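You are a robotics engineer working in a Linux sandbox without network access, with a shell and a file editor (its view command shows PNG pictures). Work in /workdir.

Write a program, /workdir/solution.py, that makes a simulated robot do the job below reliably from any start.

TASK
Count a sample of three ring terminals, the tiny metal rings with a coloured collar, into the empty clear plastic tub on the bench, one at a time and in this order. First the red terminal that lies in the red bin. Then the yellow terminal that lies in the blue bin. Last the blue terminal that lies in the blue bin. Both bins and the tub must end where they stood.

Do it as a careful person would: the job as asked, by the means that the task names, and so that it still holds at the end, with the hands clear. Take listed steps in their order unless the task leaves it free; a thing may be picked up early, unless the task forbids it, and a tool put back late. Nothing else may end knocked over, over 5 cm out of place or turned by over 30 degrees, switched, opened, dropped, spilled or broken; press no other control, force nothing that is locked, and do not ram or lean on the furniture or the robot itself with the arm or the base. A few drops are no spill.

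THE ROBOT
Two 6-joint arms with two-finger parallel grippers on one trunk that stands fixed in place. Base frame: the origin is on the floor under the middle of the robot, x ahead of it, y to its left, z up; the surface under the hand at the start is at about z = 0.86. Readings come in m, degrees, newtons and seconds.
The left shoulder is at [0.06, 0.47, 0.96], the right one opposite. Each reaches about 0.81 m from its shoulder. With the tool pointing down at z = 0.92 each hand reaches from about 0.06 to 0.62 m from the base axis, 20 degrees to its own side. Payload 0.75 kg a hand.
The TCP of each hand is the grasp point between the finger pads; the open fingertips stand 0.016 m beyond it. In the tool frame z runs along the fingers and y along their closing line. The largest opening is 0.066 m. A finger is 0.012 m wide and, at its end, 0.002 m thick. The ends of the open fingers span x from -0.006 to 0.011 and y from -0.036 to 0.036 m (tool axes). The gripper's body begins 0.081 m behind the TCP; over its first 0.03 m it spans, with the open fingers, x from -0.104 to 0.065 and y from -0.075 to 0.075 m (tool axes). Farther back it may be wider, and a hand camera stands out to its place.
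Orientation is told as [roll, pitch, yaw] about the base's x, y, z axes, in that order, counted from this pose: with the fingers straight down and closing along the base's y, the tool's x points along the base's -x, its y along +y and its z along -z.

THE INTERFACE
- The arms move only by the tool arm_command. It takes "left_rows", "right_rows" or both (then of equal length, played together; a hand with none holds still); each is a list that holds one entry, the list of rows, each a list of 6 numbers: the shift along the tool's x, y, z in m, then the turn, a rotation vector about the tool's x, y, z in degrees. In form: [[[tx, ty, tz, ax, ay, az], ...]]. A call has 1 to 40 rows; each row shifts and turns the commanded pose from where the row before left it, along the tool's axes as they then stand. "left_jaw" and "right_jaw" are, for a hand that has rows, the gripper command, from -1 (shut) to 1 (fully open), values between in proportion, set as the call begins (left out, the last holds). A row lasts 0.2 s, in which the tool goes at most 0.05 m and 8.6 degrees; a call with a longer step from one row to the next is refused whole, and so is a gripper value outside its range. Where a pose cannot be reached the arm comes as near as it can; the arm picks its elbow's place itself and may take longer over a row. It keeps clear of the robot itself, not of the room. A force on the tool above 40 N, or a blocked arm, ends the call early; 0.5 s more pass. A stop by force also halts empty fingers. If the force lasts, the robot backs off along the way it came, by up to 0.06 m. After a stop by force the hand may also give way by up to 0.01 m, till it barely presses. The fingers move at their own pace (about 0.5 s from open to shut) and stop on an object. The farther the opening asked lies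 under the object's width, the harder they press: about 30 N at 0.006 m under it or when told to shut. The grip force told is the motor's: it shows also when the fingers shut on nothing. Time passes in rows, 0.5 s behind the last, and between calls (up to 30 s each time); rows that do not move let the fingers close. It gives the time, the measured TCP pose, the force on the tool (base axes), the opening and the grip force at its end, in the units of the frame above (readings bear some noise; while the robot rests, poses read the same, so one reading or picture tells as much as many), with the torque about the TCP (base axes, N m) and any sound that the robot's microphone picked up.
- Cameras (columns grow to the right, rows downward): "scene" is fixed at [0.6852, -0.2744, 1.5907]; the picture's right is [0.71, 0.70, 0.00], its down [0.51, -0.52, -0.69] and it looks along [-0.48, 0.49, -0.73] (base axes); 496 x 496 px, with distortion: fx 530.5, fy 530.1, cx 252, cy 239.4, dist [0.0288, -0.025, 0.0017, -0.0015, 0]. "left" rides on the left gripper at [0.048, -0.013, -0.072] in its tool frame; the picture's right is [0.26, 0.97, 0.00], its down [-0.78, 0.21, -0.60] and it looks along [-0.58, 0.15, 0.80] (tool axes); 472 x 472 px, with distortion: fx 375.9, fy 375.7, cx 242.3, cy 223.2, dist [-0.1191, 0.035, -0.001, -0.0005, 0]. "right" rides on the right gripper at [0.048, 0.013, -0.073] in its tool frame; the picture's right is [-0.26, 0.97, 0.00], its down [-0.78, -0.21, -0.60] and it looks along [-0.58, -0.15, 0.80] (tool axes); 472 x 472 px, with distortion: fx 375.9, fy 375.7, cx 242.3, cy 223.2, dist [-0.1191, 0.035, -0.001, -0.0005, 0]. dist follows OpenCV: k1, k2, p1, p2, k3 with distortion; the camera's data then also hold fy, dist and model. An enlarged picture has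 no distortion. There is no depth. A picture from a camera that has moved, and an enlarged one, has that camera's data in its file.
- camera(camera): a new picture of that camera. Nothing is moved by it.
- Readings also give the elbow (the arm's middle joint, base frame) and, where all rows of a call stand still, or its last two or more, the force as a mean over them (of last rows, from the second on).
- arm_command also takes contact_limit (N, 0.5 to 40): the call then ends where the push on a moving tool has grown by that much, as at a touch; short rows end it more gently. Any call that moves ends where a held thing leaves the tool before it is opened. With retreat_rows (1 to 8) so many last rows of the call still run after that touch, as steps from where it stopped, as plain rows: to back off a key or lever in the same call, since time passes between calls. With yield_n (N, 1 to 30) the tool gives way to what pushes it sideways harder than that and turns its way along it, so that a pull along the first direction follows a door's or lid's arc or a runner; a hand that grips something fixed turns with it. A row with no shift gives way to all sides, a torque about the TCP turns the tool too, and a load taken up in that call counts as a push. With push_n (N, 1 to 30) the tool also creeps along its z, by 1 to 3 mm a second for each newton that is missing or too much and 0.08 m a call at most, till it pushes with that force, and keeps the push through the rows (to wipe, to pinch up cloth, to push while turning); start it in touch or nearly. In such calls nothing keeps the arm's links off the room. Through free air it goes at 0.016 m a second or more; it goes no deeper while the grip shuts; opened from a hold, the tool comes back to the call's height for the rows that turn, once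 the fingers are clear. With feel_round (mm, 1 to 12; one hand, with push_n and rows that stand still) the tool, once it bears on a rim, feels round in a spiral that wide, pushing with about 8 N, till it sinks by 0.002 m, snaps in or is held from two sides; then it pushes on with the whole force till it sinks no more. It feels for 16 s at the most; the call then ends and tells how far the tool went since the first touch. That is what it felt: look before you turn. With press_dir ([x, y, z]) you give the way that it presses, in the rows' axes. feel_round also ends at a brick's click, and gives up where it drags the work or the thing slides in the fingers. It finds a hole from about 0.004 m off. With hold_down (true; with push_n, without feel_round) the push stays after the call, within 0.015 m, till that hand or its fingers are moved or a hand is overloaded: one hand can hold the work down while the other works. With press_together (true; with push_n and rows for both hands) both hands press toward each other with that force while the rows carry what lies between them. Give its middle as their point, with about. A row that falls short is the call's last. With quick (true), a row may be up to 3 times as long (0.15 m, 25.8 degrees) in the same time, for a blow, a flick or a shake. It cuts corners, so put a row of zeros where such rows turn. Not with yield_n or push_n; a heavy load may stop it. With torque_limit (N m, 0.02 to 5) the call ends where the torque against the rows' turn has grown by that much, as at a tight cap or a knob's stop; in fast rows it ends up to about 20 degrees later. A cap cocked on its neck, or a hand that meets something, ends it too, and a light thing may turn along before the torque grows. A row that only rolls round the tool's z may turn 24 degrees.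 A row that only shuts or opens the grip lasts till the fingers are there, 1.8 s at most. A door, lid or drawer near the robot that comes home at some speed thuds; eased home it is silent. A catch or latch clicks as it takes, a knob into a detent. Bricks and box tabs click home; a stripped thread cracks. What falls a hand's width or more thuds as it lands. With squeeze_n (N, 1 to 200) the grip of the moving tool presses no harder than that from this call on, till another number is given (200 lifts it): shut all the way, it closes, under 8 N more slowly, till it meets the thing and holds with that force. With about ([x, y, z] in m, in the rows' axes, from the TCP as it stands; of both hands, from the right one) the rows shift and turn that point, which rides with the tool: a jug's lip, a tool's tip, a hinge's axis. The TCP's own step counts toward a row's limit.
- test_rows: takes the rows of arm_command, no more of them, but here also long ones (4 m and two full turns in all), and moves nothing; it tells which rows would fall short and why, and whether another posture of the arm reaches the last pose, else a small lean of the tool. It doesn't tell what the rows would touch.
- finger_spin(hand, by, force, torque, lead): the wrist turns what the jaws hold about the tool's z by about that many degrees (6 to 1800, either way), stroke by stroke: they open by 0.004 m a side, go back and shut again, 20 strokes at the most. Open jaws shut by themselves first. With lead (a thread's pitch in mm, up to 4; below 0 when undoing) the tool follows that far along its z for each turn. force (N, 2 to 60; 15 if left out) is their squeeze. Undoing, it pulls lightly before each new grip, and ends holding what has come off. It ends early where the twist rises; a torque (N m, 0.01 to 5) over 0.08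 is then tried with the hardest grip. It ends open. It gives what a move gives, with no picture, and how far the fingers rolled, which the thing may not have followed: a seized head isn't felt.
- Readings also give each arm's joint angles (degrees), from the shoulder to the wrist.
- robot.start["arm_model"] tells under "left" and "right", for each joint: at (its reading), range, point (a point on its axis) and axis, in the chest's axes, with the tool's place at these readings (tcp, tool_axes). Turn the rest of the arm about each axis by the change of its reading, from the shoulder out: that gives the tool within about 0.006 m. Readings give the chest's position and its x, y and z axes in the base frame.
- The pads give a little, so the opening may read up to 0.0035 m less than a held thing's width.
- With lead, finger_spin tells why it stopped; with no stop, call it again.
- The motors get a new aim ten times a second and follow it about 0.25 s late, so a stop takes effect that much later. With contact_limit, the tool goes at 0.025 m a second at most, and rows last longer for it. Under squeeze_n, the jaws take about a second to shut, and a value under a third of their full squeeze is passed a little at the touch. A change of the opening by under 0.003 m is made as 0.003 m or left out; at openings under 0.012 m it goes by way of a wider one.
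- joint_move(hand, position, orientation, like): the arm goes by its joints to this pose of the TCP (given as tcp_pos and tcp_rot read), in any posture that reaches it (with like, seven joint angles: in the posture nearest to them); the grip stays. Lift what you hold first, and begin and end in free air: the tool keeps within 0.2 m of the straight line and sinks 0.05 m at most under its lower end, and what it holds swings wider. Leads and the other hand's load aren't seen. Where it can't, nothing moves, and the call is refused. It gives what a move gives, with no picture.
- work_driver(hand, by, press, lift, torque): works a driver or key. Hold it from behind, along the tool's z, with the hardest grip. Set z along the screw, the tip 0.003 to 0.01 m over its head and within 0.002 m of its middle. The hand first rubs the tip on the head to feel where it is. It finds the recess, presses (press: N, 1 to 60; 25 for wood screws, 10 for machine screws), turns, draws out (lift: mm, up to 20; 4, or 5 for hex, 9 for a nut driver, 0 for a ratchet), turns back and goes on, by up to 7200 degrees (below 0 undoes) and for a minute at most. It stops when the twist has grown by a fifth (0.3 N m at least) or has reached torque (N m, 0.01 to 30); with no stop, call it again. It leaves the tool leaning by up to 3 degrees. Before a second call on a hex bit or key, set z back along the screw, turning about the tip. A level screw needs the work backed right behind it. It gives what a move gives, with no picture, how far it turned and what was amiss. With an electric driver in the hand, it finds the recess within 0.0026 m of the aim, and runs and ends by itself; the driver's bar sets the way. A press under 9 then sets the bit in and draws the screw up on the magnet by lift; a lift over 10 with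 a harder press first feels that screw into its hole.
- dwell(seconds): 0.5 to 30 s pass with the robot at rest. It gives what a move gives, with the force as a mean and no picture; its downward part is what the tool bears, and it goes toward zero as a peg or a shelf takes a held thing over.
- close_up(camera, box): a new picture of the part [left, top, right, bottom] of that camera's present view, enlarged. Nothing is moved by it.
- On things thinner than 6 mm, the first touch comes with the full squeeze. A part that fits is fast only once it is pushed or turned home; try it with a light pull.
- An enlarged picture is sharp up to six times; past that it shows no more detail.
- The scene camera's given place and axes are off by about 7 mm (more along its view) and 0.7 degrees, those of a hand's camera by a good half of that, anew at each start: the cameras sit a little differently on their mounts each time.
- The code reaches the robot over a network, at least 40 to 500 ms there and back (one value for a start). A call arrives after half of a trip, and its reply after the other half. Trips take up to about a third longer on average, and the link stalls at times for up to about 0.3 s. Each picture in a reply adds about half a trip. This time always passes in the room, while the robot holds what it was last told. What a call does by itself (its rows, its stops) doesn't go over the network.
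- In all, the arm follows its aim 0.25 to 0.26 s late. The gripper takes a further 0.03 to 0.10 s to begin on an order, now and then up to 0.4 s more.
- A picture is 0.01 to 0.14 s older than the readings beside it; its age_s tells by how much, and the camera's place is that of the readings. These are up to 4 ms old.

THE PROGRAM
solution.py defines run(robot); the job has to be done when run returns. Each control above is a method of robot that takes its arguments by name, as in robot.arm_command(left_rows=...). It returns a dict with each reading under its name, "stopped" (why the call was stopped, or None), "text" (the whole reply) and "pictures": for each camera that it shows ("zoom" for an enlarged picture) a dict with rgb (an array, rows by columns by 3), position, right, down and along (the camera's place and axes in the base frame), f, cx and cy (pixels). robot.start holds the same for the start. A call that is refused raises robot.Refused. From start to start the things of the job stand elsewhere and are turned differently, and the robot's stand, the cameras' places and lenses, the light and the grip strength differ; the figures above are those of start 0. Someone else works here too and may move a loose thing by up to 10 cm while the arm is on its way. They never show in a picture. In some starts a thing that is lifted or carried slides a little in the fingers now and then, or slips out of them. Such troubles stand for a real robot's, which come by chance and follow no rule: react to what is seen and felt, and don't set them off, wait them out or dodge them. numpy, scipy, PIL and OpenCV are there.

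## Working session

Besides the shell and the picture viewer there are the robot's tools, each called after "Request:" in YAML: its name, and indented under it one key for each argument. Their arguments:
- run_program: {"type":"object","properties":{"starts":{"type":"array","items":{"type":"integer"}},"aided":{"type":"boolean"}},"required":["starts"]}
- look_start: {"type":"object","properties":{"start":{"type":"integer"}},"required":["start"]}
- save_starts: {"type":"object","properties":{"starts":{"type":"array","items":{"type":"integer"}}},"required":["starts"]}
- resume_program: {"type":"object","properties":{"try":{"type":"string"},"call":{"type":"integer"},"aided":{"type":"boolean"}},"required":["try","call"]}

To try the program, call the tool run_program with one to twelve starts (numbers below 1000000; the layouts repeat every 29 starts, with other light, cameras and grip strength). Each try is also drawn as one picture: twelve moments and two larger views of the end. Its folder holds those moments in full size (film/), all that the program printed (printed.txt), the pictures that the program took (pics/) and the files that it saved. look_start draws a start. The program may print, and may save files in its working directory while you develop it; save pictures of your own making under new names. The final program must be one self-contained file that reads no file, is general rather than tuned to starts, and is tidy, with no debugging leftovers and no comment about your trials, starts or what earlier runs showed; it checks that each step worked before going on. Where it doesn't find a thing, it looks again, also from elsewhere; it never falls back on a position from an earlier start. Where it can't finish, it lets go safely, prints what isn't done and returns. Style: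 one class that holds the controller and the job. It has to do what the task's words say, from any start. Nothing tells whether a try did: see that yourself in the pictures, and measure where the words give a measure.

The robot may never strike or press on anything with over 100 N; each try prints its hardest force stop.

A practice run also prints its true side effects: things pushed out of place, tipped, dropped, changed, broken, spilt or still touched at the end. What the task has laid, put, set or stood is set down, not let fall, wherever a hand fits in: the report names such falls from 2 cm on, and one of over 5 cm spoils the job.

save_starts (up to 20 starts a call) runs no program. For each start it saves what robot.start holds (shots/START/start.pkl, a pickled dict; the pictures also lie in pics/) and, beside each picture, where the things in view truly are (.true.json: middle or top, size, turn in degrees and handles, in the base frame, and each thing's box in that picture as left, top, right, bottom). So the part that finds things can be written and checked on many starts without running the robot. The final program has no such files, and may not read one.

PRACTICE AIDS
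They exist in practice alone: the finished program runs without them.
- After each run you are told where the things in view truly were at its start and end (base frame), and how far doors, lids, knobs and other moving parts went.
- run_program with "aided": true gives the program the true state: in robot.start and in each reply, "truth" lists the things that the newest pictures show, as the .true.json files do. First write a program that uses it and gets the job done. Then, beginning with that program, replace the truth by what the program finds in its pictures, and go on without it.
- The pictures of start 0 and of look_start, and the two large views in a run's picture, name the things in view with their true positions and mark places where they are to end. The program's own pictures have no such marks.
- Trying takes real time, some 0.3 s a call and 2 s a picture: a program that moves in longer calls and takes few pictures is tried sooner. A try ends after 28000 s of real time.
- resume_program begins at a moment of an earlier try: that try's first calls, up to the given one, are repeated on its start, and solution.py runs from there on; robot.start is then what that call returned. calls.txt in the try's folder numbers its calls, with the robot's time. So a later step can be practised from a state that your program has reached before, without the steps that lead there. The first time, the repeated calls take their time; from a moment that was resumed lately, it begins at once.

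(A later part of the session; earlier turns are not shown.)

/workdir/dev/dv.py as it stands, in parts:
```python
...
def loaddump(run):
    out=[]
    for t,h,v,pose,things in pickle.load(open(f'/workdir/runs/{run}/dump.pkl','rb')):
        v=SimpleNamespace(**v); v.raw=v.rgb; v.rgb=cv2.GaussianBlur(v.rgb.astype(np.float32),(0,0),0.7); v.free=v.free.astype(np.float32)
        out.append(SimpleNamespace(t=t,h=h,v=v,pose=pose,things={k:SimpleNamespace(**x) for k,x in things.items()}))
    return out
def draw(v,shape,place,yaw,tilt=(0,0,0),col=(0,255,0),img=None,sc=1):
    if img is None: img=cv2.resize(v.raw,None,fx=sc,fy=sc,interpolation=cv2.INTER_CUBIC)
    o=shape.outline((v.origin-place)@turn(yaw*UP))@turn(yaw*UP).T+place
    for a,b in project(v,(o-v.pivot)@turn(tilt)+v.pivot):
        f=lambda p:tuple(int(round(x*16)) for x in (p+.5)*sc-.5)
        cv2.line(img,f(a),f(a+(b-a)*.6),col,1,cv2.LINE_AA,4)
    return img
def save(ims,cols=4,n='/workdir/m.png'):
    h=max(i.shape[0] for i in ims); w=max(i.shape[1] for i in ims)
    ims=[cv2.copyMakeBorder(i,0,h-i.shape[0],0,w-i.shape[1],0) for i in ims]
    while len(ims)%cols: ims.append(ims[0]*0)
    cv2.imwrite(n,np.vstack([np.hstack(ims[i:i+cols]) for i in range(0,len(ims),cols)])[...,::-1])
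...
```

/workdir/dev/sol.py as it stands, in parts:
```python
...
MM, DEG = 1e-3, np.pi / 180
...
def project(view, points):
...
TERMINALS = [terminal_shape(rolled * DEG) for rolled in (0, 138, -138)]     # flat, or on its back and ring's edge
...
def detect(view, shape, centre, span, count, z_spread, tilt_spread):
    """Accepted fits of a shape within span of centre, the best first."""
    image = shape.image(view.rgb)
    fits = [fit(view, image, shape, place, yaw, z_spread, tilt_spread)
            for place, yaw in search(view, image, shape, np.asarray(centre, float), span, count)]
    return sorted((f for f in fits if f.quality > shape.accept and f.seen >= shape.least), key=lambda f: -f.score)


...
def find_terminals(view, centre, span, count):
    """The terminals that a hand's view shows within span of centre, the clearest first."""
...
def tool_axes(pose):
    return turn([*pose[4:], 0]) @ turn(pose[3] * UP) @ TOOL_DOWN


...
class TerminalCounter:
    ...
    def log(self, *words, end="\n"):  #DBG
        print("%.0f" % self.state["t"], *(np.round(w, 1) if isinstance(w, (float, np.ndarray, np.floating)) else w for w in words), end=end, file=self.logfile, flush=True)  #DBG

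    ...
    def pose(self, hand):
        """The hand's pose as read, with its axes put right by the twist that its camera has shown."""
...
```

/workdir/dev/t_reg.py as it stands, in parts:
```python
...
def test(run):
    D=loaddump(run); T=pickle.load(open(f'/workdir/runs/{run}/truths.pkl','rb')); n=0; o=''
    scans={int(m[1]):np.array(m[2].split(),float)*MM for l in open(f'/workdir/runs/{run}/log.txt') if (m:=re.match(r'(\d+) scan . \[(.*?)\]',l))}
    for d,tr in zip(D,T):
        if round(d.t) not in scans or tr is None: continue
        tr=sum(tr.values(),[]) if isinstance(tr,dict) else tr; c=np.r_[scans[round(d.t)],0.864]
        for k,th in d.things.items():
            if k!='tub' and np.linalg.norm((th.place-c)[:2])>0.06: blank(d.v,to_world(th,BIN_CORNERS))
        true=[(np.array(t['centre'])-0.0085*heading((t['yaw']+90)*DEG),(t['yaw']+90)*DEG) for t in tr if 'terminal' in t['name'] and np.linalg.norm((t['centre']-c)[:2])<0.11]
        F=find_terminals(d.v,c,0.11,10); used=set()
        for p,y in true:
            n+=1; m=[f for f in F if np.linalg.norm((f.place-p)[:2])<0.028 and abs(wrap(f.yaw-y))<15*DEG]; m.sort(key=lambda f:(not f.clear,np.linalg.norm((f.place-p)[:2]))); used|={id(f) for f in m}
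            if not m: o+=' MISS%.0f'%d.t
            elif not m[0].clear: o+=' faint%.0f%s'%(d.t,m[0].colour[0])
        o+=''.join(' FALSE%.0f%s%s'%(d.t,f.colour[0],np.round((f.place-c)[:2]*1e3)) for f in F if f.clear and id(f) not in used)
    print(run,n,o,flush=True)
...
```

```bash
cd /workdir/dev; sed -n 268,284p control.py; cat p14.py; cat p15.py; cat st.sh; ls ../runs/026_start10/pics ../runs/027_start9/pics | head -60
```

```text
            return False
        found = fits[0]
        drift = wrap(found.yaw - known.yaw, np.pi)
        moved = abs(drift) > 10 * DEG or np.linalg.norm(found.place - known.place) > 0.04
        swing = turn((0 if moved else -drift) * UP)
        hand.twist, hand.gauged = swing @ turn(found.tilt) @ hand.twist, True
        tilt_view(view, swing @ turn(found.tilt))
        self.things[name] = SimpleNamespace(place=view.pivot + swing @ (found.place - view.pivot),
                                            yaw=known.yaw + (drift if moved else 0), seer=hand)
        self.log("locate", name, hand.name[0], self.things[name].place / MM, "moved", (self.things[name].place - known.place) / MM, "drift", drift / DEG, "twist", Rotation.from_matrix(hand.twist).as_rotvec(degrees=True), "s", round(found.score), found.seen)  #DBG
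        return True

    def survey(self, names):
        """Finds containers: where the scene camera suggests or anywhere on the bench, till a hand's camera agrees."""
        for hand in self.hands:
            self.park(hand)
        view = make_view(self.robot.camera(camera="scene")["pictures"]["scene"])

class Probe(TerminalCounter):
    def true(self, hand, key):
        T = self.robot.camera(camera=hand.name)["truth"]
        T = sum(T.values(), []) if isinstance(T, dict) else T
        b = [t for t in T if key in t["name"]]
        return np.array(b[0]["centre"][:2]) / MM if b else np.zeros(2)

    def place_hard(self, hand, load, home, rng):
        thing = self.things[home]
        collar, ring = load[:2].mean(0), load[2:].mean(0)
        way = unit(ring - collar); collar = collar + 8 * MM * way
        for _ in range(400):
            t = SimpleNamespace(place=np.r_[rng.uniform(-80, 80), rng.uniform(-63, 63), 0] * MM, yaw=rng.normal(0, 50) * DEG)
            p = to_world(t, np.array([[-8, -3, 0], [-8, 3, 0], [25, 0, 0], [19, 6, 0], [19, -6, 0], [23, 4, 0], [23, -4, 0]]) * MM)
            gx, gy = 87 - np.abs(p[:, 0]).max() / MM, 67.5 - np.abs(p[:, 1]).max() / MM
            if min(gx, gy) < 1 or not (max(gx, gy) < 22 or (min(gx, gy) < 6 and rng.random() < 0.4)):
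                continue
            down = TOOL_DOWN @ way
            yaws = thing.yaw + t.yaw - np.arctan2(down[1], down[0]) + np.array([0, -12, 12]) * DEG
            off = turn(yaws[0] * UP) @ TOOL_DOWN @ collar * [1, 1, 0]
            spots = to_world(thing, t.place + np.array([[0, 0, 5], [0, 0, 9]]) * MM) - off
            plan = self.plan(hand, spots, yaws, self.opening(hand) + 4 * MM, load, lambda yaw, axes: np.array([0, 2.]) + 15 * abs(axes[2, 1]), 2 * MM)
            if plan.gap > -1.5 * MM:
                self.log("PLACE", t.place[:2] / MM, t.yaw / DEG, "gap", plan.gap / MM)
                return self.set_down(hand, plan.pose)

    def run(self):
        rng = np.random.default_rng(int(abs(self.state["left_tcp_pos"][0]) * 1e4) + SEED)
        colour, home, key = (("red", "red bin", "REJ"), ("yellow", "blue bin", "COUNT"))[rng.integers(2)]
        self.survey(SHAPES)
        out = ""
        try:
            for trial in range(TRIALS):
                start = None
                for attempt in range(7):
                    hand, t = self.find(colour, self.things[home].place)
                    b = self.true(hand, key); start = b if start is None else start
                    if self.container_of(t.place) != home:
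                        raise RuntimeError("left the bin")
                    self.log("TRY", trial, attempt, self.address(t.place)[1] / MM, wrap(t.yaw - self.things[home].yaw) / DEG, "r%.0f" % (t.shape.rolled / DEG), "bin", b - start)
                    plan = self.plan_grasp(hand, t)
                    ax = tool_axes(plan.pose)
                    self.log("PLAN", "LA"[plan.grip.turn == 0] + "%.0f" % (plan.grip.opening / MM), "roll %.0f pitch %.0f gap %.0f" % (np.arcsin(abs(ax[2, 1])) / DEG, np.arcsin(abs(ax[2, 0])) / DEG, plan.gap / MM))
                    load = self.pick(hand, t, plan)
                    if load is not None:
                        self.rise(hand)
                        if self.holding(hand):
                            break
                    self.log("FAILED")
                    self.misses.append((*self.address(t.place), plan.pose[3]))
                else:
                    raise RuntimeError("stuck")
                out += " %d(%.0f)" % (attempt + 1, np.linalg.norm(self.true(hand, key) - start))
                self.misses = []
                self.scan(*self.look_at(self.things[home].place, hand), self.things[home].place)
                if self.holding(hand):
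                    self.place_hard(hand, load, home, rng)
        except RuntimeError as e:
            out += " " + str(e)
        print(colour, "attempts(bin shift):", out)
        import pickle; pickle.dump(self.dump, open("dump.pkl", "wb")); pickle.dump(self.truths, open("truths.pkl", "wb"))


SEED, TRIALS, PLAY = 0, 9, 5 * MM


def run(robot):
    Probe(robot).run()

def run(robot):
    c = TerminalCounter(robot)
    hand = min(c.hands, key=lambda h: c.pose(h)[2])
    def report(tag):
        r = robot.camera(camera=hand.name)
        T = r["truth"]; T = sum(T.values(), []) if isinstance(T, dict) else T
        t = min([t for t in T if "terminal" in t["name"]], key=lambda t: np.linalg.norm(t["centre"] - c.pose(hand)[:3]))
        print(tag, np.round(c.pose(hand)[:3] / MM, 1), "F", np.round(c.state[hand.name + "_force"]), round(c.opening(hand) / MM, 1), "term", np.round(np.array(t["centre"]) / MM), t["yaw"])
    report("start")
    w = c.opening(hand)
    for k in (4, 8, 12):
        c.grip(hand, max(w - k * MM, 0) if w - k * MM > 0.012 else 0); report(k)
    c.grip(hand, 0); report("shut")
#!/bin/bash
# one line per grasp attempt of a stress run
for r in "$@"; do echo "== $r"; sed -E 's/\([-0-9. ]+\)//g; s/ +/ /g; s/\[ /[/g' /workdir/runs/$r/log.txt | awk '
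/ TRY /{if(l)print l; l=$0; sub(/ TRY/,"",l); gsub(/\.[0-9]?/,"",l); placing=0}
/ PLACE /{placing=1}
/ PLAN /{l=l" "$3" r"$5" p"$7" g"$9}
/lost sight/{l=l" LOST"$5}
/STOP/{l=l" STOP"}
/ grip /{x=$0; sub(/^[0-9]+ at /,"",x); sub(/\] \[.*grip/,"]",x); l=l" "x}
/FAILED/{l=l" X"}
END{print l}'; done
../runs/026_start10/pics:
098_right.json
098_right.png
100_right.json
100_right.png
102_right.json
102_right.png
104_right.json
104_right.png
107_right.json
107_right.png

../runs/027_start9/pics:
147_right.json
147_right.png
149_right.json
149_right.png
152_right.json
152_right.png
154_right.json
154_right.png
156_right.json
156_right.png
```

```bash
cd /workdir; python -c "
from PIL import Image
import glob
rows=[]
for r in ['026_start10','027_start9']:
    fs=sorted(glob.glob('runs/%s/pics/*.png'%r))
    rows.append([Image.open(f).convert('RGB').crop((130,100,340,310)).resize((380,380),Image.LANCZOS) for f in fs[:4]])
W=Image.new('RGB',(380*4,760))
for j,r in enumerate(rows):
    for i,im in enumerate(r): W.paste(im,(380*i,380*j))
W.save('m.png')
"; cat runs/026_start10/printed.txt runs/027_start9/printed.txt; cd dev; ./st.sh 025_start5 025_start9 025_start10; ls ../runs | tail -20
```

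```text
start [ 341.9 -220.2  867.1] F [1. 3. 2.] 27.0 term [ 352. -219.  867.] -64.0
4 [ 342.1 -220.8  867.3] F [ 9. 11.  5.] 23.1 term [ 351. -220.  867.] -64.0
8 [ 341.9 -221.1  867.3] F [6. 7. 4.] 19.5 term [ 350. -220.  867.] -64.0
12 [ 341.7 -221.2  867.6] F [2. 3. 2.] 15.9 term [ 351. -220.  868.] -61.0
shut [ 341.8 -221.7  867.5] F [3. 5. 4.] 13.5 term [ 350. -221.  867.] -58.0
start [ 351.5 -120.7  864.3] F [-4. -4.  1.] 26.8 term [ 361. -115.  867.] -100.0
4 [ 350.9 -121.1  864.2] F [-4. -4.  2.] 23.9 term [ 361. -115.  867.] -100.0
8 [ 350.7 -121.6  864.3] F [-7. -7.  0.] 18.1 term [ 359. -115.  867.] -100.0
12 [ 351.5 -121.6  865.1] F [-0.  1.  6.] 14.8 term [ 359. -114.  867.] -100.0
shut [ 350.2 -120.7  865.4] F [-7. -7.  0.] 0.0 term [ 369. -111.  867.] -101.0
== 025_start5
23 0 0 [-7 -0] 2 r0 bin [0 0] A18 r0 p0 g12 LOST20.0 X
47 0 1 [-64 27] -10 r0 bin [0 0] A18 r4 p11 g9 [-1.7 1. -2.1] 6.3
105 1 0 [-74 46] 4 r0 bin [0 0] A13 r15 p18 g7 [0.1 -0.9 -1.3] 5.9
169 2 0 [-23 58] -76 r0 bin [0 0] A18 r1 p21 g8 [-1.3 2. -1.9] 5.9
241 3 0 [-68 53] -7 r0 bin [0 0] A13 r17 p24 g4 [0.7 -1.7 -3.2] 0.0 X
288 3 1 [-67 55] -3 r0 bin [-1 -2] A13 r20 p13 g3 [0.7 -0.2 -2.8] 5.9
347 4 0 [33 46] 37 r0 bin [0 0] A18 r4 p33 g5 [0. 2. -4.9] 0.0 X
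387 4 1 [34 50 ] 39 r0 bin [3 -2] A18 r0 p30 g6 [-0.4 1.4 -4. ] 0.0 X
430 4 2 [40 55] 22 r0 bin [3 -1] L27 r6 p20 g7 [-0.1 0.6 -0.6] 0.0 X
471 4 3 [46 53] 23 r0 bin [3 -1] A18 r1 p39 g3 [-0.7 2.1 -5.2] 0.0 X
514 4 4 [46 54] 22 r0 bin [4 -2] A13 r2 p39 g4 [-0.2 -0.3 -6.4] 0.0 X
557 4 5 [45 55] 22 r0 bin [6 -3] L22 r6 p20 g4 [0.6 0.1 -2.3] 0.0 X
602 4 6 [51 55] 23 r0 bin [7 0] A13 r16 p21 g3 [1.6 0.2 -4.1] 3.8 X
== 025_start9
33 0 0 [-8 -20] -0 r0 bin [0 0] A18 r0 p0 g12 [-0.5 -1. -0.4] 6.1
102 1 0 [-74 -24] 84 r0 bin [0 0] L27 r6 p17 g7 [-1.3 -1.3 0.2] 15.5
170 2 0 [31 53] -9 r0 bin [0 0] L27 r5 p17 g8 [0.4 0.6 0.1] 0.0 X
219 2 1 [35 56] -9 r0 bin [5 4] L27 r5 p17 g7 [-0.6 -0.8 0.1] 14.6 STOP X
264 2 2 [35 58] 2 r0 bin [6 5] L27 r6 p20 g6 [0.4 1.1 0.5] 0.2 X
310 2 3 [39 59] -0 r0 bin [9 10] L27 r5 p20 g5 [0.1 0.5 0.6] 0.1 X
356 2 4 [43 61] 1 r0 bin [12 15] L27 r6 p20 g3 [-2. -0.2 0.2] 0.0 X
403 2 5 [45 64] -5 r0 bin [15 18] L27 r4 p21 g-2 [-0.2 1.3 0.4] 0.0 X
449 2 6 [49 64] -5 r0 bin [18 24] L27 r3 p18 g-6 X
== 025_start10
35 0 0 [-8 -19] -0 r0 bin [0 0] A18 r0 p0 g12 [-0.7 -0.4 -0.4] 6.3
108 1 0 [-23 -50] 26 r0 bin [0 0] L27 r2 p21 g10 [0.7 0. 1.5] 0.0 X
156 1 1 [-25 -60] 33 r0 bin [0 -1] L27 r1 p33 g1 [1.4 1.2 0.6] 0.0 X
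204 1 2 [-31 -62] 28 r0 bin [0 -3] L27 r4 p33 g1 [1.2 2.1 -3. ] 0.0 X
259 1 3 [-33 -63] 20 r0 bin [0 -3] L27 r0 p33 g2 [2.2 0.9 0.9] 0.0 X
311 1 4 [-36 -65 ] 7 r0 bin [0 -4] L27 r2 p33 g-0 [0.8 0.1 0.5] 0.0 X
366 1 5 [-42 -65 ] 6 r0 bin [0 -6] L27 r2 p33 g-0 [0.1 -0.5 0.6] 0.0 X
446 1 6 [-43 -64] 6 r0 bin [-2 -7] L27 r2 p33 g-0 [1.1 0.8 0.7] 0.3 X
019_start16
020_start0
021_start16
021_start3
021_start4
021_start5
021_start6
021_start7
021_start8
021_start9
022_start4
023_start4
023_start8
024_start5
025_start10
025_start11
025_start5
025_start9
026_start10
027_start9
```

View /workdir/m.png

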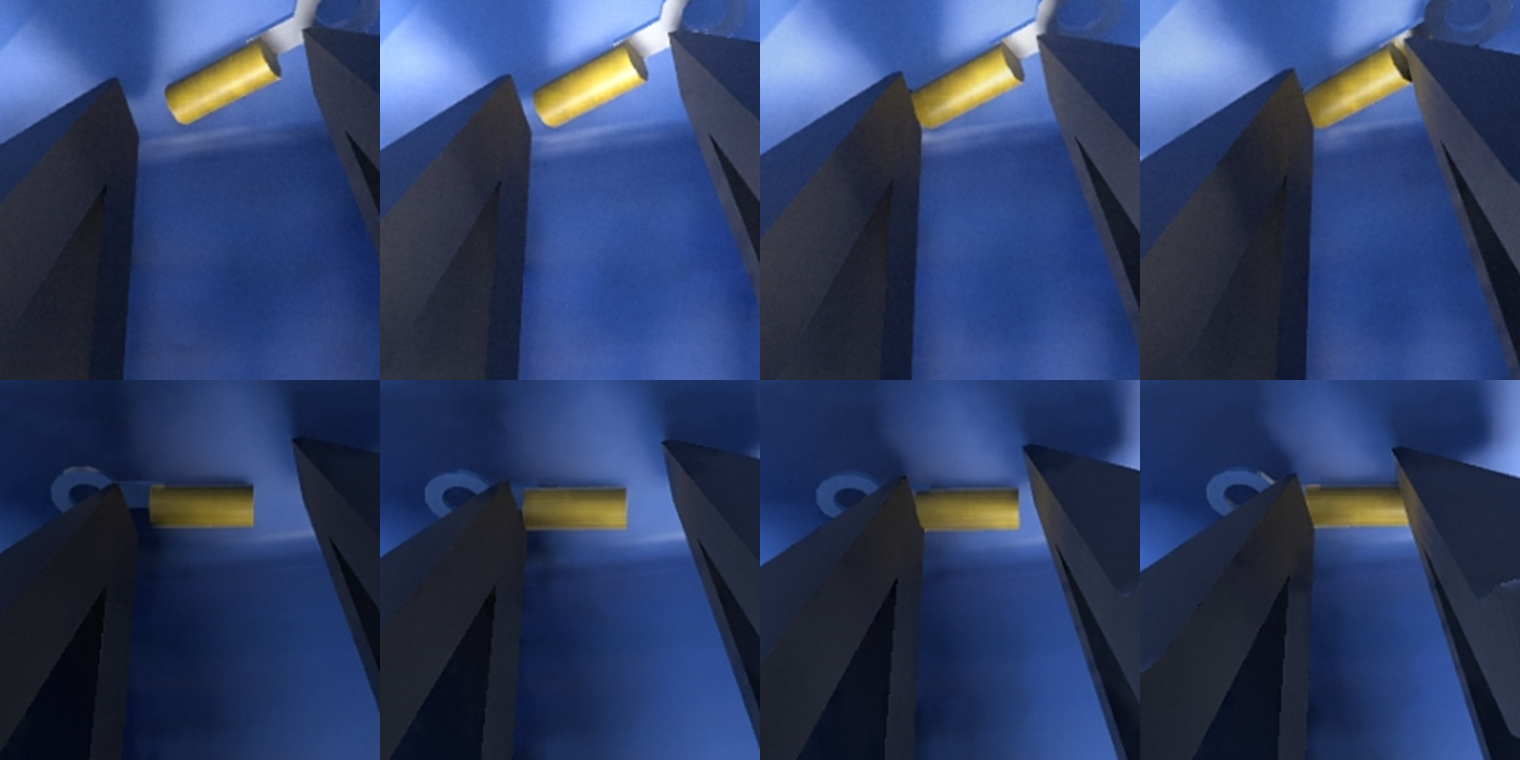

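```bash
cd /workdir/dev; cat lg.sh; sed -E 's/ +/ /g; s/\[ /[/g' ../runs/025_start5/log.txt | awk '$1>=340 && $1<=475 || /^\(/' | grep -v "^\(" 2>/dev/null | cut -c1-220 | head -5; sed -E 's/ +/ /g; s/\[ /[/g' ../runs/025_start5/log.txt | sed -n '/^347 TRY/,/^471 TRY/p' | cut -c1-420
```

```text
#!/bin/bash
# compact log: lg.sh run [pattern to drop]
sed -E 's/\([-0-9. ]+\)//g; s/ +/ /g; s/\[ /[/g' /workdir/runs/$1*/log.txt | grep -vE "${2:- h |locate|scene|mount}" | cut -c1-${3:-150}
347 TRY 4 0 [33.6 46.4] 37.9 r0 bin [0. 0.]
347 PLAN A18 roll 4 pitch 33 gap 5
347 grasp [33.5 46.3 7.4] 0.0 [37.6 23.3 -23.3] gap 5.2 open 18.0 score -2.4
362 h 96.1 shift [-9.6 -5.3 0. ] -0.0 r 0.0 q 39 48
364 h 47.0 shift [-2.1 -2.3 0. ] -0.6 r 0.0 q 42 48
366 h 15.7 shift [3.1 2.4 -3. ] 0.9 r 0.0 q 44 48
(-0.3 -0.9 7.6 0.0 6)(0.1 -0.5 6.1 0.5 6)(1.1 0.2 4.5 0.9 7)(0.8 0.1 3.0 1.4 6)(0.3 1.1 1.0 1.4 8)(0.5 1.1 0.9 2.3 10)(0.8 1.0 0.8 3.0 10)374 at [0. 2. -4.9] [-0.5 0.6 -0.2]376 grip 0.0
377 FAILED
387 locate red bin l [311.2 213.4 862.9] moved [2.4 -1.3 -0.1] drift -0.4 twist [3.9 -0.2 0.4] s 32 53
387 scan l [308.8 214.8] red [346. 263. 867.] 39 r0 q56
387 TRY 4 1 [34.3 50. ] 39.4 r0 bin [3. -2.]
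387 PLAN A18 roll 0 pitch 30 gap 6
387 grasp [34.5 50.3 6.5] 20.0 [59.1 26. -15. ] gap 6.3 open 18.0 score -8.5
405 h 99.1 shift [-5.6 -7. 0. ] 0.8 r 0.0 q 54 48
407 h 48.3 shift [0.5 -2.4 0. ] 0.9 r 0.0 q 49 48
409 h 16.9 shift [2. 1.9 -3. ] -2.2 r -138.0 q 46 26
(-0.0 -0.9 7.8 0.0 7)(-0.4 -0.3 6.4 0.6 6)(0.2 -0.2 5.3 1.5 6)(0.8 -0.3 3.2 1.4 6)(0.7 -0.0 1.8 2.0 7)(0.9 -0.0 1.6 3.6 12)416 at [-0.4 1.4 -4. ] [0.1 0.3 0.1]418 grip 0.0
419 FAILED
430 locate red bin l [310.7 213.4 862.4] moved [-0.6 -0. -0.5] drift 0.1 twist [3.8 0. 0.2] s 31 51
430 scan l [311.2 213.4] red [352. 269. 866.] 22 r0 q58
430 TRY 4 2 [40.7 55.4] 22.6 r0 bin [3. -1.]
430 PLAN L27 roll 6 pitch 20 gap 7
430 grasp [40.7 55.4 7.3] 70.0 [92.3 20.3 -5.4] gap 6.8 open 27.0 score -15.6
446 h 107.2 shift [1.2 -6.1 0. ] 0.8 r 0.0 q 41 48
448 h 50.9 shift [1.5 -1. 0. ] 1.9 r 0.0 q 34 48
450 h 18.3 shift [0.2 0.9 -3. ] 164.1 r -138.0 q 31 30
(0.2 -1.3 9.2 0.7 6)(-0.4 -0.8 7.7 1.2 6)(0.2 -0.0 5.8 1.3 5)(0.4 -0.9 4.9 2.4 7)(1.3 -1.0 4.4 3.9 10)457 at [-0.1 0.6 -0.6] [0.8 0.4 0. ]459 grip 0.0
460 FAILED
471 locate red bin l [311. 213.9 862.2] moved [0.3 0.4 -0.2] drift 0.0 twist [3.6 -0.1 0.2] s 30 50
471 scan l [310.7 213.4] red [358. 267. 866.] 23 r0 q54
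471 TRY 4 3 [46.3 53.7] 23.5 r0 bin [3. -1.]
```

```bash
cd /workdir/dev; sed -E 's/ +/ /g; s/\[ /[/g' ../runs/025_start9/log.txt | sed -n '/^170 TRY/,/^310 TRY/p' | cut -c1-420; cat dv.py
```

```text
170 TRY 2 0 [31.3 53.3] -9.6 r0 bin [0. 0.]
170 PLAN L27 roll 5 pitch 17 gap 8
170 grasp [31.4 53.4 6.8] 100.0 [90.4 17.4 -4.7] gap 7.6 open 27.0 score -4.7
188 h 108.5 shift [-4. 2.6 0. ] -0.8 r 0.0 q 77 48
190 h 51.2 shift [1.9 -0.9 0. ] 1.4 r 0.0 q 67 48
192 h 17.9 shift [1.2 1.3 -3. ] 0.9 r 0.0 q 67 48
(-2.4 -3.2 5.9 0.0 3)(-1.6 -2.0 6.2 2.3 5)(-1.0 -1.2 6.0 4.1 6)(-0.1 -0.1 6.1 6.2 9)(1.0 0.9 6.1 8.1 10)199 at [0.4 0.6 0.1] [0.3 -0.1 0. ]205 grip 0.0
207 FAILED
219 locate blue bin r [326.6 -172.7 859.6] moved [6.1 5.1 -1. ] drift -0.9 twist [2.5 0.6 3.5] s 31 53
219 scan r [320.5 -177.8] yellow [362. -116. 864.] -9 r0 q70 blue [318. -152. 864.] -3 r0 q57
219 TRY 2 1 [35.5 56.4] -9.0 r0 bin [5. 4.]
219 PLAN L27 roll 5 pitch 17 gap 7
219 grasp [35.2 54.5 6.8] 100.0 [91. 17.4 -4.7] gap 6.9 open 27.0 score -11.6
237 h 107.3 shift [-3.9 1.6 0. ] -0.8 r 0.0 q 77 48
240 h 52.8 shift [2.3 -1.4 0. ] 1.2 r 0.0 q 66 48
242 h 17.9 shift [1.2 1.1 -1.9] 0.9 r 0.0 q 66 48
(-0.7 -1.8 8.4 0.0 5)(-0.8 -1.5 6.0 0.0 6)(-0.5 -1.1 5.9 1.9 8)(0.2 0.1 5.9 3.9 10)248 at [-0.6 -0.8 0.1] [-0. -0.1 0.2]250 grip 14.6
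252 STOP [5.1 6.5 2.3] [358.3 -118.4 866.3] stopped in row 1 (right hand): the held thing left the tool; the commanded pose is now the 
258 FAILED
264 locate blue bin r [326.3 -171.3 860.1] moved [-0.3 1.4 0.5] drift -0.1 twist [2.4 0.7 3.6] s 31 53
264 scan r [326.6 -172.7] yellow [362. -112. 864.] 2 r0 q73 blue [318. -152. 864.] 1 r0 q57
264 TRY 2 2 [35.6 58.9] 2.2 r0 bin [6. 5.]
264 PLAN L27 roll 6 pitch 20 gap 6
264 grasp [35.7 56.8 7.3] 90.0 [92.2 20.3 -5.4] gap 5.8 open 27.0 score -17.9
283 h 106.6 shift [-4.4 1.3 0. ] -1.2 r 0.0 q 76 48
285 h 51.1 shift [2.1 -1.3 0. ] 2.9 r 0.0 q 57 48
287 h 16.3 shift [2. 1.8 -3. ] -0.1 r 0.0 q 59 46
(-2.4 -3.5 6.2 0.0 2)(-0.6 -1.2 6.4 2.2 5)(-0.1 -0.6 6.2 4.0 7)(1.1 0.5 6.3 6.0 9)(1.5 1.9 6.1 7.8 10)294 at [0.4 1.1 0.5] [0.2 0. 0.3]297 grip 0.2
299 FAILED
310 locate blue bin r [330.2 -165.9 859.9] moved [3.8 5.3 -0.3] drift -0.2 twist [2.5 0.6 3.8] s 31 53
310 scan r [326.3 -171.3] yellow [370. -107. 864.] -0 r0 q72 blue [321. -147. 864.] 1 r0 q58
310 TRY 2 3 [39.6 59.3] -0.3 r0 bin [9. 10.]
import sys,pickle
from sol import *
np.set_printoptions(precision=1,suppress=True,linewidth=200)
def loaddump(run):
    out=[]
    for t,h,v,pose,things in pickle.load(open(f'/workdir/runs/{run}/dump.pkl','rb')):
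        v=SimpleNamespace(**v); v.raw=v.rgb; v.rgb=cv2.GaussianBlur(v.rgb.astype(np.float32),(0,0),0.7); v.free=v.free.astype(np.float32)
        out.append(SimpleNamespace(t=t,h=h,v=v,pose=pose,things={k:SimpleNamespace(**x) for k,x in things.items()}))
    return out
def draw(v,shape,place,yaw,tilt=(0,0,0),col=(0,255,0),img=None,sc=1):
    if img is None: img=cv2.resize(v.raw,None,fx=sc,fy=sc,interpolation=cv2.INTER_CUBIC)
    o=shape.outline((v.origin-place)@turn(yaw*UP))@turn(yaw*UP).T+place
    for a,b in project(v,(o-v.pivot)@turn(tilt)+v.pivot):
        f=lambda p:tuple(int(round(x*16)) for x in (p+.5)*sc-.5)
        cv2.line(img,f(a),f(a+(b-a)*.6),col,1,cv2.LINE_AA,4)
    return img
def save(ims,cols=4,n='/workdir/m.png'):
    h=max(i.shape[0] for i in ims); w=max(i.shape[1] for i in ims)
    ims=[cv2.copyMakeBorder(i,0,h-i.shape[0],0,w-i.shape[1],0) for i in ims]
    while len(ims)%cols: ims.append(ims[0]*0)
    cv2.imwrite(n,np.vstack([np.hstack(ims[i:i+cols]) for i in range(0,len(ims),cols)])[...,::-1])
if __name__=='__main__':
    ims=[]
    for a in sys.argv[1:]:
        run,ts=a.split(':'); L=loaddump(run)
        for t in ts.split(','):
            d=min(L,key=lambda d:abs(d.t-float(t))); img=d.v.raw.copy()
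            if 'tub' in d.things and np.linalg.norm((d.things['tub'].place-d.pose[:3])[:2])<0.15: draw(d.v,TUB,d.things['tub'].place,d.things['tub'].yaw,img=img)
            cv2.putText(img,'%s %.0f'%(run,d.t),(5,465),0,0.5,(255,255,0)); ims.append(img)
    save(ims)
```

```bash
cd /workdir/dev; cat > t_h.py <<'EOF'
import re,sys
from dv import *
for run in sys.argv[1:]:
    L=loaddump(run); txt=open(f'/workdir/runs/{run}/log.txt').read()
    txt=re.sub(r'\([-0-9. ]+\)','',txt)
    num=lambda s:[float(x) for x in re.findall(r'-?\d+\.?\d*',s)]
    hs=[];term=None
    for l in txt.split('\n'):
        if ' grasp ' in l: hs=[]; g=num(l)
        if '  h ' in l: hs.append(num(l))
        if ' grip ' in l and len(hs)==3:
            a=num(l); at=np.array(a[1:4])*MM
            out=[]
            for k in (1,2):
                h=hs[k]; d=min(L,key=lambda d:abs(d.t-h[0])+(0 if np.linalg.norm(d.pose[4:]-np.array(g[6:8])*DEG)<4*DEG else 1))
                ax=tool_axes(d.pose)
                # plan z before this look
                z0=d.pose[2]-h[1]*MM
                floor0=z0-(g[3]-4)*MM
                c=d.pose[:3]+ax[:,2]*(h[1]*MM+0.000)/-ax[2,2]; c[2]=floor0
                f=find_terminals(d.v,c,0.014,3)
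                if not f: out.append('   none   '); continue
                zt=floor0+(hs[2][4])*MM+at[2]
                out.append('%5.1f q%2.0f r%4.0f'%((f[0].place[2]-zt)/MM,f[0].quality*100,f[0].shape.rolled/DEG))
            ax=tool_axes(np.r_[0,0,0,np.array(g[5:8])*DEG])
            print(run,int(a[0]),'off %4.0f pitch %3.0f roll %3.0f'%(g[4],np.arcsin(ax[2,0])/DEG,np.arcsin(ax[2,1])/DEG),'touch-bin %5.1f'%(hs[2][4]+at[2]/MM),'est-touch',*out,'grip',a[-1])
            hs=[]
EOF
python t_h.py 025_start5 025_start9 025_start10 025_start11 023_start4 023_start8 2>&1 | tail -60
```

```text
025_start5 73 off    0 pitch  11 roll   4 touch-bin  -1.6 est-touch   6.0 q69 r   0   2.1 q74 r   0 grip 6.3
025_start5 132 off  -10 pitch  18 roll  15 touch-bin  -4.2 est-touch   3.4 q68 r   0   1.4 q66 r   0 grip 5.9
025_start5 195 off  170 pitch -21 roll  -1 touch-bin  -4.9 est-touch   0.0 q48 r   0  -0.0 q50 r   0 grip 5.9
025_start5 271 off -180 pitch -24 roll -18 touch-bin  -6.2 est-touch  -0.1 q75 r   0  -0.3 q79 r   0 grip 0.0
025_start5 313 off    0 pitch  13 roll  20 touch-bin  -5.8 est-touch   2.3 q64 r   0   1.1 q55 r   0 grip 5.9
025_start5 374 off    0 pitch -33 roll   4 touch-bin  -7.9 est-touch   1.1 q45 r   0  -0.8 q44 r   0 grip 0.0
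025_start5 416 off   20 pitch -30 roll   0 touch-bin  -7.0 est-touch   2.0 q49 r   0   8.6 q33 r   0 grip 0.0
025_start5 457 off   70 pitch -20 roll  -6 touch-bin  -3.6 est-touch  -1.6 q34 r   0  -0.5 q33 r 138 grip 0.0
025_start5 498 off   20 pitch -39 roll   1 touch-bin  -8.2 est-touch   0.3 q52 r   0   0.6 q47 r   0 grip 0.0
025_start5 542 off   20 pitch -39 roll   2 touch-bin  -9.4 est-touch   2.0 q53 r   0   0.4 q52 r   0 grip 0.0
025_start5 587 off   70 pitch -20 roll  -6 touch-bin  -5.3 est-touch  -1.2 q35 r 138   1.3 q29 r-138 grip 0.0
025_start5 631 off -180 pitch  21 roll -16 touch-bin  -7.1 est-touch   1.1 q68 r   0  -0.0 q62 r   0 grip 3.8
025_start9 58 off    0 pitch   0 roll   0 touch-bin  -0.7 est-touch  -1.4 q70 r   0   0.4 q68 r   0 grip 6.1
025_start9 131 off  -90 pitch  17 roll  -6 touch-bin   0.4 est-touch   0.9 q75 r   0  -0.2 q78 r   0 grip 15.5
025_start9 199 off  100 pitch -17 roll  -5 touch-bin  -2.9 est-touch  -1.0 q67 r   0  -0.3 q68 r   0 grip 0.0
025_start9 248 off  100 pitch -17 roll  -5 touch-bin  -1.8 est-touch  -1.3 q66 r   0  -0.1 q66 r   0 grip 14.6
025_start9 294 off   90 pitch -20 roll  -6 touch-bin  -2.5 est-touch  -0.6 q57 r   0  -1.0 q59 r   0 grip 0.2
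025_start9 339 off   90 pitch -20 roll  -5 touch-bin  -2.4 est-touch  -0.8 q59 r   0  -1.8 q63 r   0 grip 0.1
025_start9 386 off   90 pitch -20 roll  -6 touch-bin  -2.8 est-touch  -1.1 q57 r   0  -1.5 q59 r   0 grip 0.0
025_start9 432 off   90 pitch -21 roll  -4 touch-bin  -2.6 est-touch  -2.4 q59 r   0  -1.1 q54 r   0 grip 0.0
025_start10 61 off    0 pitch   0 roll   0 touch-bin  -0.7 est-touch  -1.0 q73 r   0   0.4 q69 r   0 grip 6.3
025_start10 137 off -110 pitch -21 roll  -2 touch-bin  -0.8 est-touch  -1.8 q73 r   0  -1.5 q71 r   0 grip 0.0
025_start10 186 off -110 pitch -33 roll   1 touch-bin  -2.2 est-touch  -0.2 q64 r   0  -0.6 q65 r   0 grip 0.0
025_start10 241 off -110 pitch -33 roll  -4 touch-bin  -3.6 est-touch   1.4 q68 r   0   1.2 q69 r   0 grip 0.0
025_start10 292 off -110 pitch -33 roll  -0 touch-bin  -2.1 est-touch  -0.9 q66 r   0  -1.1 q68 r   0 grip 0.0
025_start10 344 off -100 pitch -33 roll   2 touch-bin  -2.5 est-touch   0.0 q60 r   0  -0.7 q61 r   0 grip 0.0
025_start10 401 off -100 pitch -33 roll   2 touch-bin  -0.8 est-touch  -0.0 q60 r   0  -0.4 q54 r   0 grip 0.0
025_start10 480 off -100 pitch -33 roll   2 touch-bin  -0.8 est-touch  -0.4 q62 r   0  -0.8 q56 r   0 grip 0.3
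025_start11 85 off -180 pitch -30 roll   3 touch-bin   4.9 est-touch   1.4 q72 r   0   0.1 q75 r   0 grip 6.0
025_start11 167 off    0 pitch -14 roll  -4 touch-bin  -1.4 est-touch   2.5 q62 r   0   0.4 q61 r   0 grip 6.0
025_start11 244 off   90 pitch -13 roll  -7 touch-bin  -3.6 est-touch   2.4 q33 r   0   1.5 q35 r   0 grip 15.8
025_start11 319 off  -10 pitch  -9 roll  -2 touch-bin  -0.5 est-touch   3.6 q59 r   0   0.6 q60 r   0 grip 6.0
025_start11 399 off -180 pitch -19 roll   8 touch-bin  -1.0 est-touch   1.8 q69 r   0   1.1 q64 r   0 grip 6.0
025_start11 482 off  -90 pitch -21 roll  -1 touch-bin   3.3 est-touch   1.4 q61 r   0   0.4 q52 r   0 grip 15.6
025_start11 564 off  -20 pitch -24 roll  -3 touch-bin   0.5 est-touch   1.1 q57 r   0  -0.2 q58 r   0 grip 6.2
025_start11 636 off   20 pitch  16 roll -21 touch-bin   5.1 est-touch  -1.8 q55 r   0  -6.1 q57 r 138 grip 4.2
025_start11 838 off -160 pitch -21 roll  16 touch-bin   3.3 est-touch   0.1 q66 r   0  -0.6 q64 r   0 grip 6.2
025_start11 923 off    0 pitch  11 roll  18 touch-bin  -1.4 est-touch  -0.5 q54 r   0   0.7 q47 r   0 grip 6.0
023_start4 74 off -100 pitch -36 roll  -3 touch-bin  -0.2 est-touch  -0.8 q55 r   0  -0.9 q53 r   0 grip 0.0
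023_start4 114 off -160 pitch -20 roll  17 touch-bin   1.0 est-touch  -0.1 q65 r   0  -0.3 q55 r   0 grip 5.9
023_start4 180 off    0 pitch   0 roll   0 touch-bin   0.4 est-touch  -1.1 q70 r   0  -0.4 q68 r   0 grip 5.9
023_start4 241 off    0 pitch   0 roll   0 touch-bin  -1.5 est-touch   3.9 q66 r   0   0.3 q68 r   0 grip 6.2
023_start8 78 off  -90 pitch -27 roll   2 touch-bin  -1.5 est-touch  -0.1 q55 r   0  -1.6 q55 r   0 grip 15.7
023_start8 144 off    0 pitch   0 roll   0 touch-bin  -0.4 est-touch   2.2 q64 r   0  -0.1 q63 r   0 grip 6.2
023_start8 210 off    0 pitch   0 roll   0 touch-bin  -0.4 est-touch   4.4 q62 r   0  -0.2 q68 r   0 grip 6.2
023_start8 264 off -180 pitch  15 roll   1 touch-bin  -1.1 est-touch  -3.0 q51 r 138  -2.1 q48 r 138 grip 6.2
```

```bash
cd /workdir/dev; cat > t_v.py <<'EOF'
from dv import *
ims=[]
for a in sys.argv[1:]:
    run,ts=a.split(':'); L=loaddump(run)
    for t in ts.split(','):
        d=min(L,key=lambda d:abs(d.t-float(t))); ax=tool_axes(d.pose)
        z=0.864; c=d.pose[:3]+ax[:,2]*(d.pose[2]-z-0.002)/-ax[2,2]; c[2]=z
        fits=[e for s in TERMINALS for e in detect(d.v,s,c,0.012,3,5*MM,2*DEG)]
        print(run,t,[ '%.0f/%.0f s%.1f q%.0f n%d z%.0f'%(e.shape.rolled/DEG,e.yaw/DEG,e.score,e.quality*100,e.seen,e.place[2]/MM-860) for e in fits])
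        f=find_terminals(d.v,c,0.012,3); img=cv2.resize(d.v.raw,None,fx=2,fy=2,interpolation=cv2.INTER_CUBIC)
        if f: draw(d.v,f[0].shape,f[0].place,f[0].yaw,img=img,sc=2)
        u,v=(project(d.v,c)*2).astype(int); u=np.clip(u,190,750); v=np.clip(v,190,750)
        ims.append(img[v-190:v+190,u-190:u+190])
save(ims)
EOF
python t_v.py 025_start5:366,409,450,580 025_start11:236,629 023_start8:257 025_start9:192
```

```text
025_start5 366 ['0/38 s10.6 q44 n48 z-1', '138/37 s8.8 q40 n48 z-2', '-138/39 s5.6 q34 n48 z-1', '-138/-134 s4.8 q30 n48 z2']
025_start5 409 ['0/40 s8.5 q47 n34 z-0', '138/38 s8.4 q54 n26 z-1', '138/45 s2.3 q29 n26 z2', '-138/38 s7.3 q49 n27 z-0']
025_start5 450 ['-138/-171 s3.7 q33 n30 z3']
025_start5 580 ['0/18 s2.8 q28 n39 z1', '138/10 s2.8 q31 n27 z3', '-138/-167 s2.2 q28 n29 z4']
025_start11 236 ['0/5 s6.3 q34 n44 z4', '0/-21 s4.4 q31 n43 z6', '-138/-4 s4.7 q37 n44 z-7', '-138/-176 s1.9 q28 n26 z2']
025_start11 629 ['0/-29 s13.3 q59 n38 z8', '0/-34 s5.3 q31 n48 z4', '0/155 s4.3 q29 n48 z1', '138/-30 s9.0 q44 n38 z3', '138/144 s7.0 q35 n48 z3', '138/-52 s3.6 q30 n39 z3', '-138/-25 s6.8 q39 n36 z5', '-138/-22 s4.3 q31 n48 z-3']
023_start8 257 ['0/-49 s3.8 q28 n48 z1', '138/-56 s12.0 q48 n48 z-1', '-138/-47 s5.0 q32 n48 z-2']
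025_start9 192 ['0/-8 s21.7 q67 n48 z1', '0/-31 s9.9 q41 n48 z2', '0/24 s7.6 q36 n48 z2', '138/-13 s11.2 q58 n30 z3', '138/-12 s2.8 q30 n30 z5', '-138/-9 s10.7 q46 n48 z0', '-138/165 s5.2 q39 n29 z3']
```

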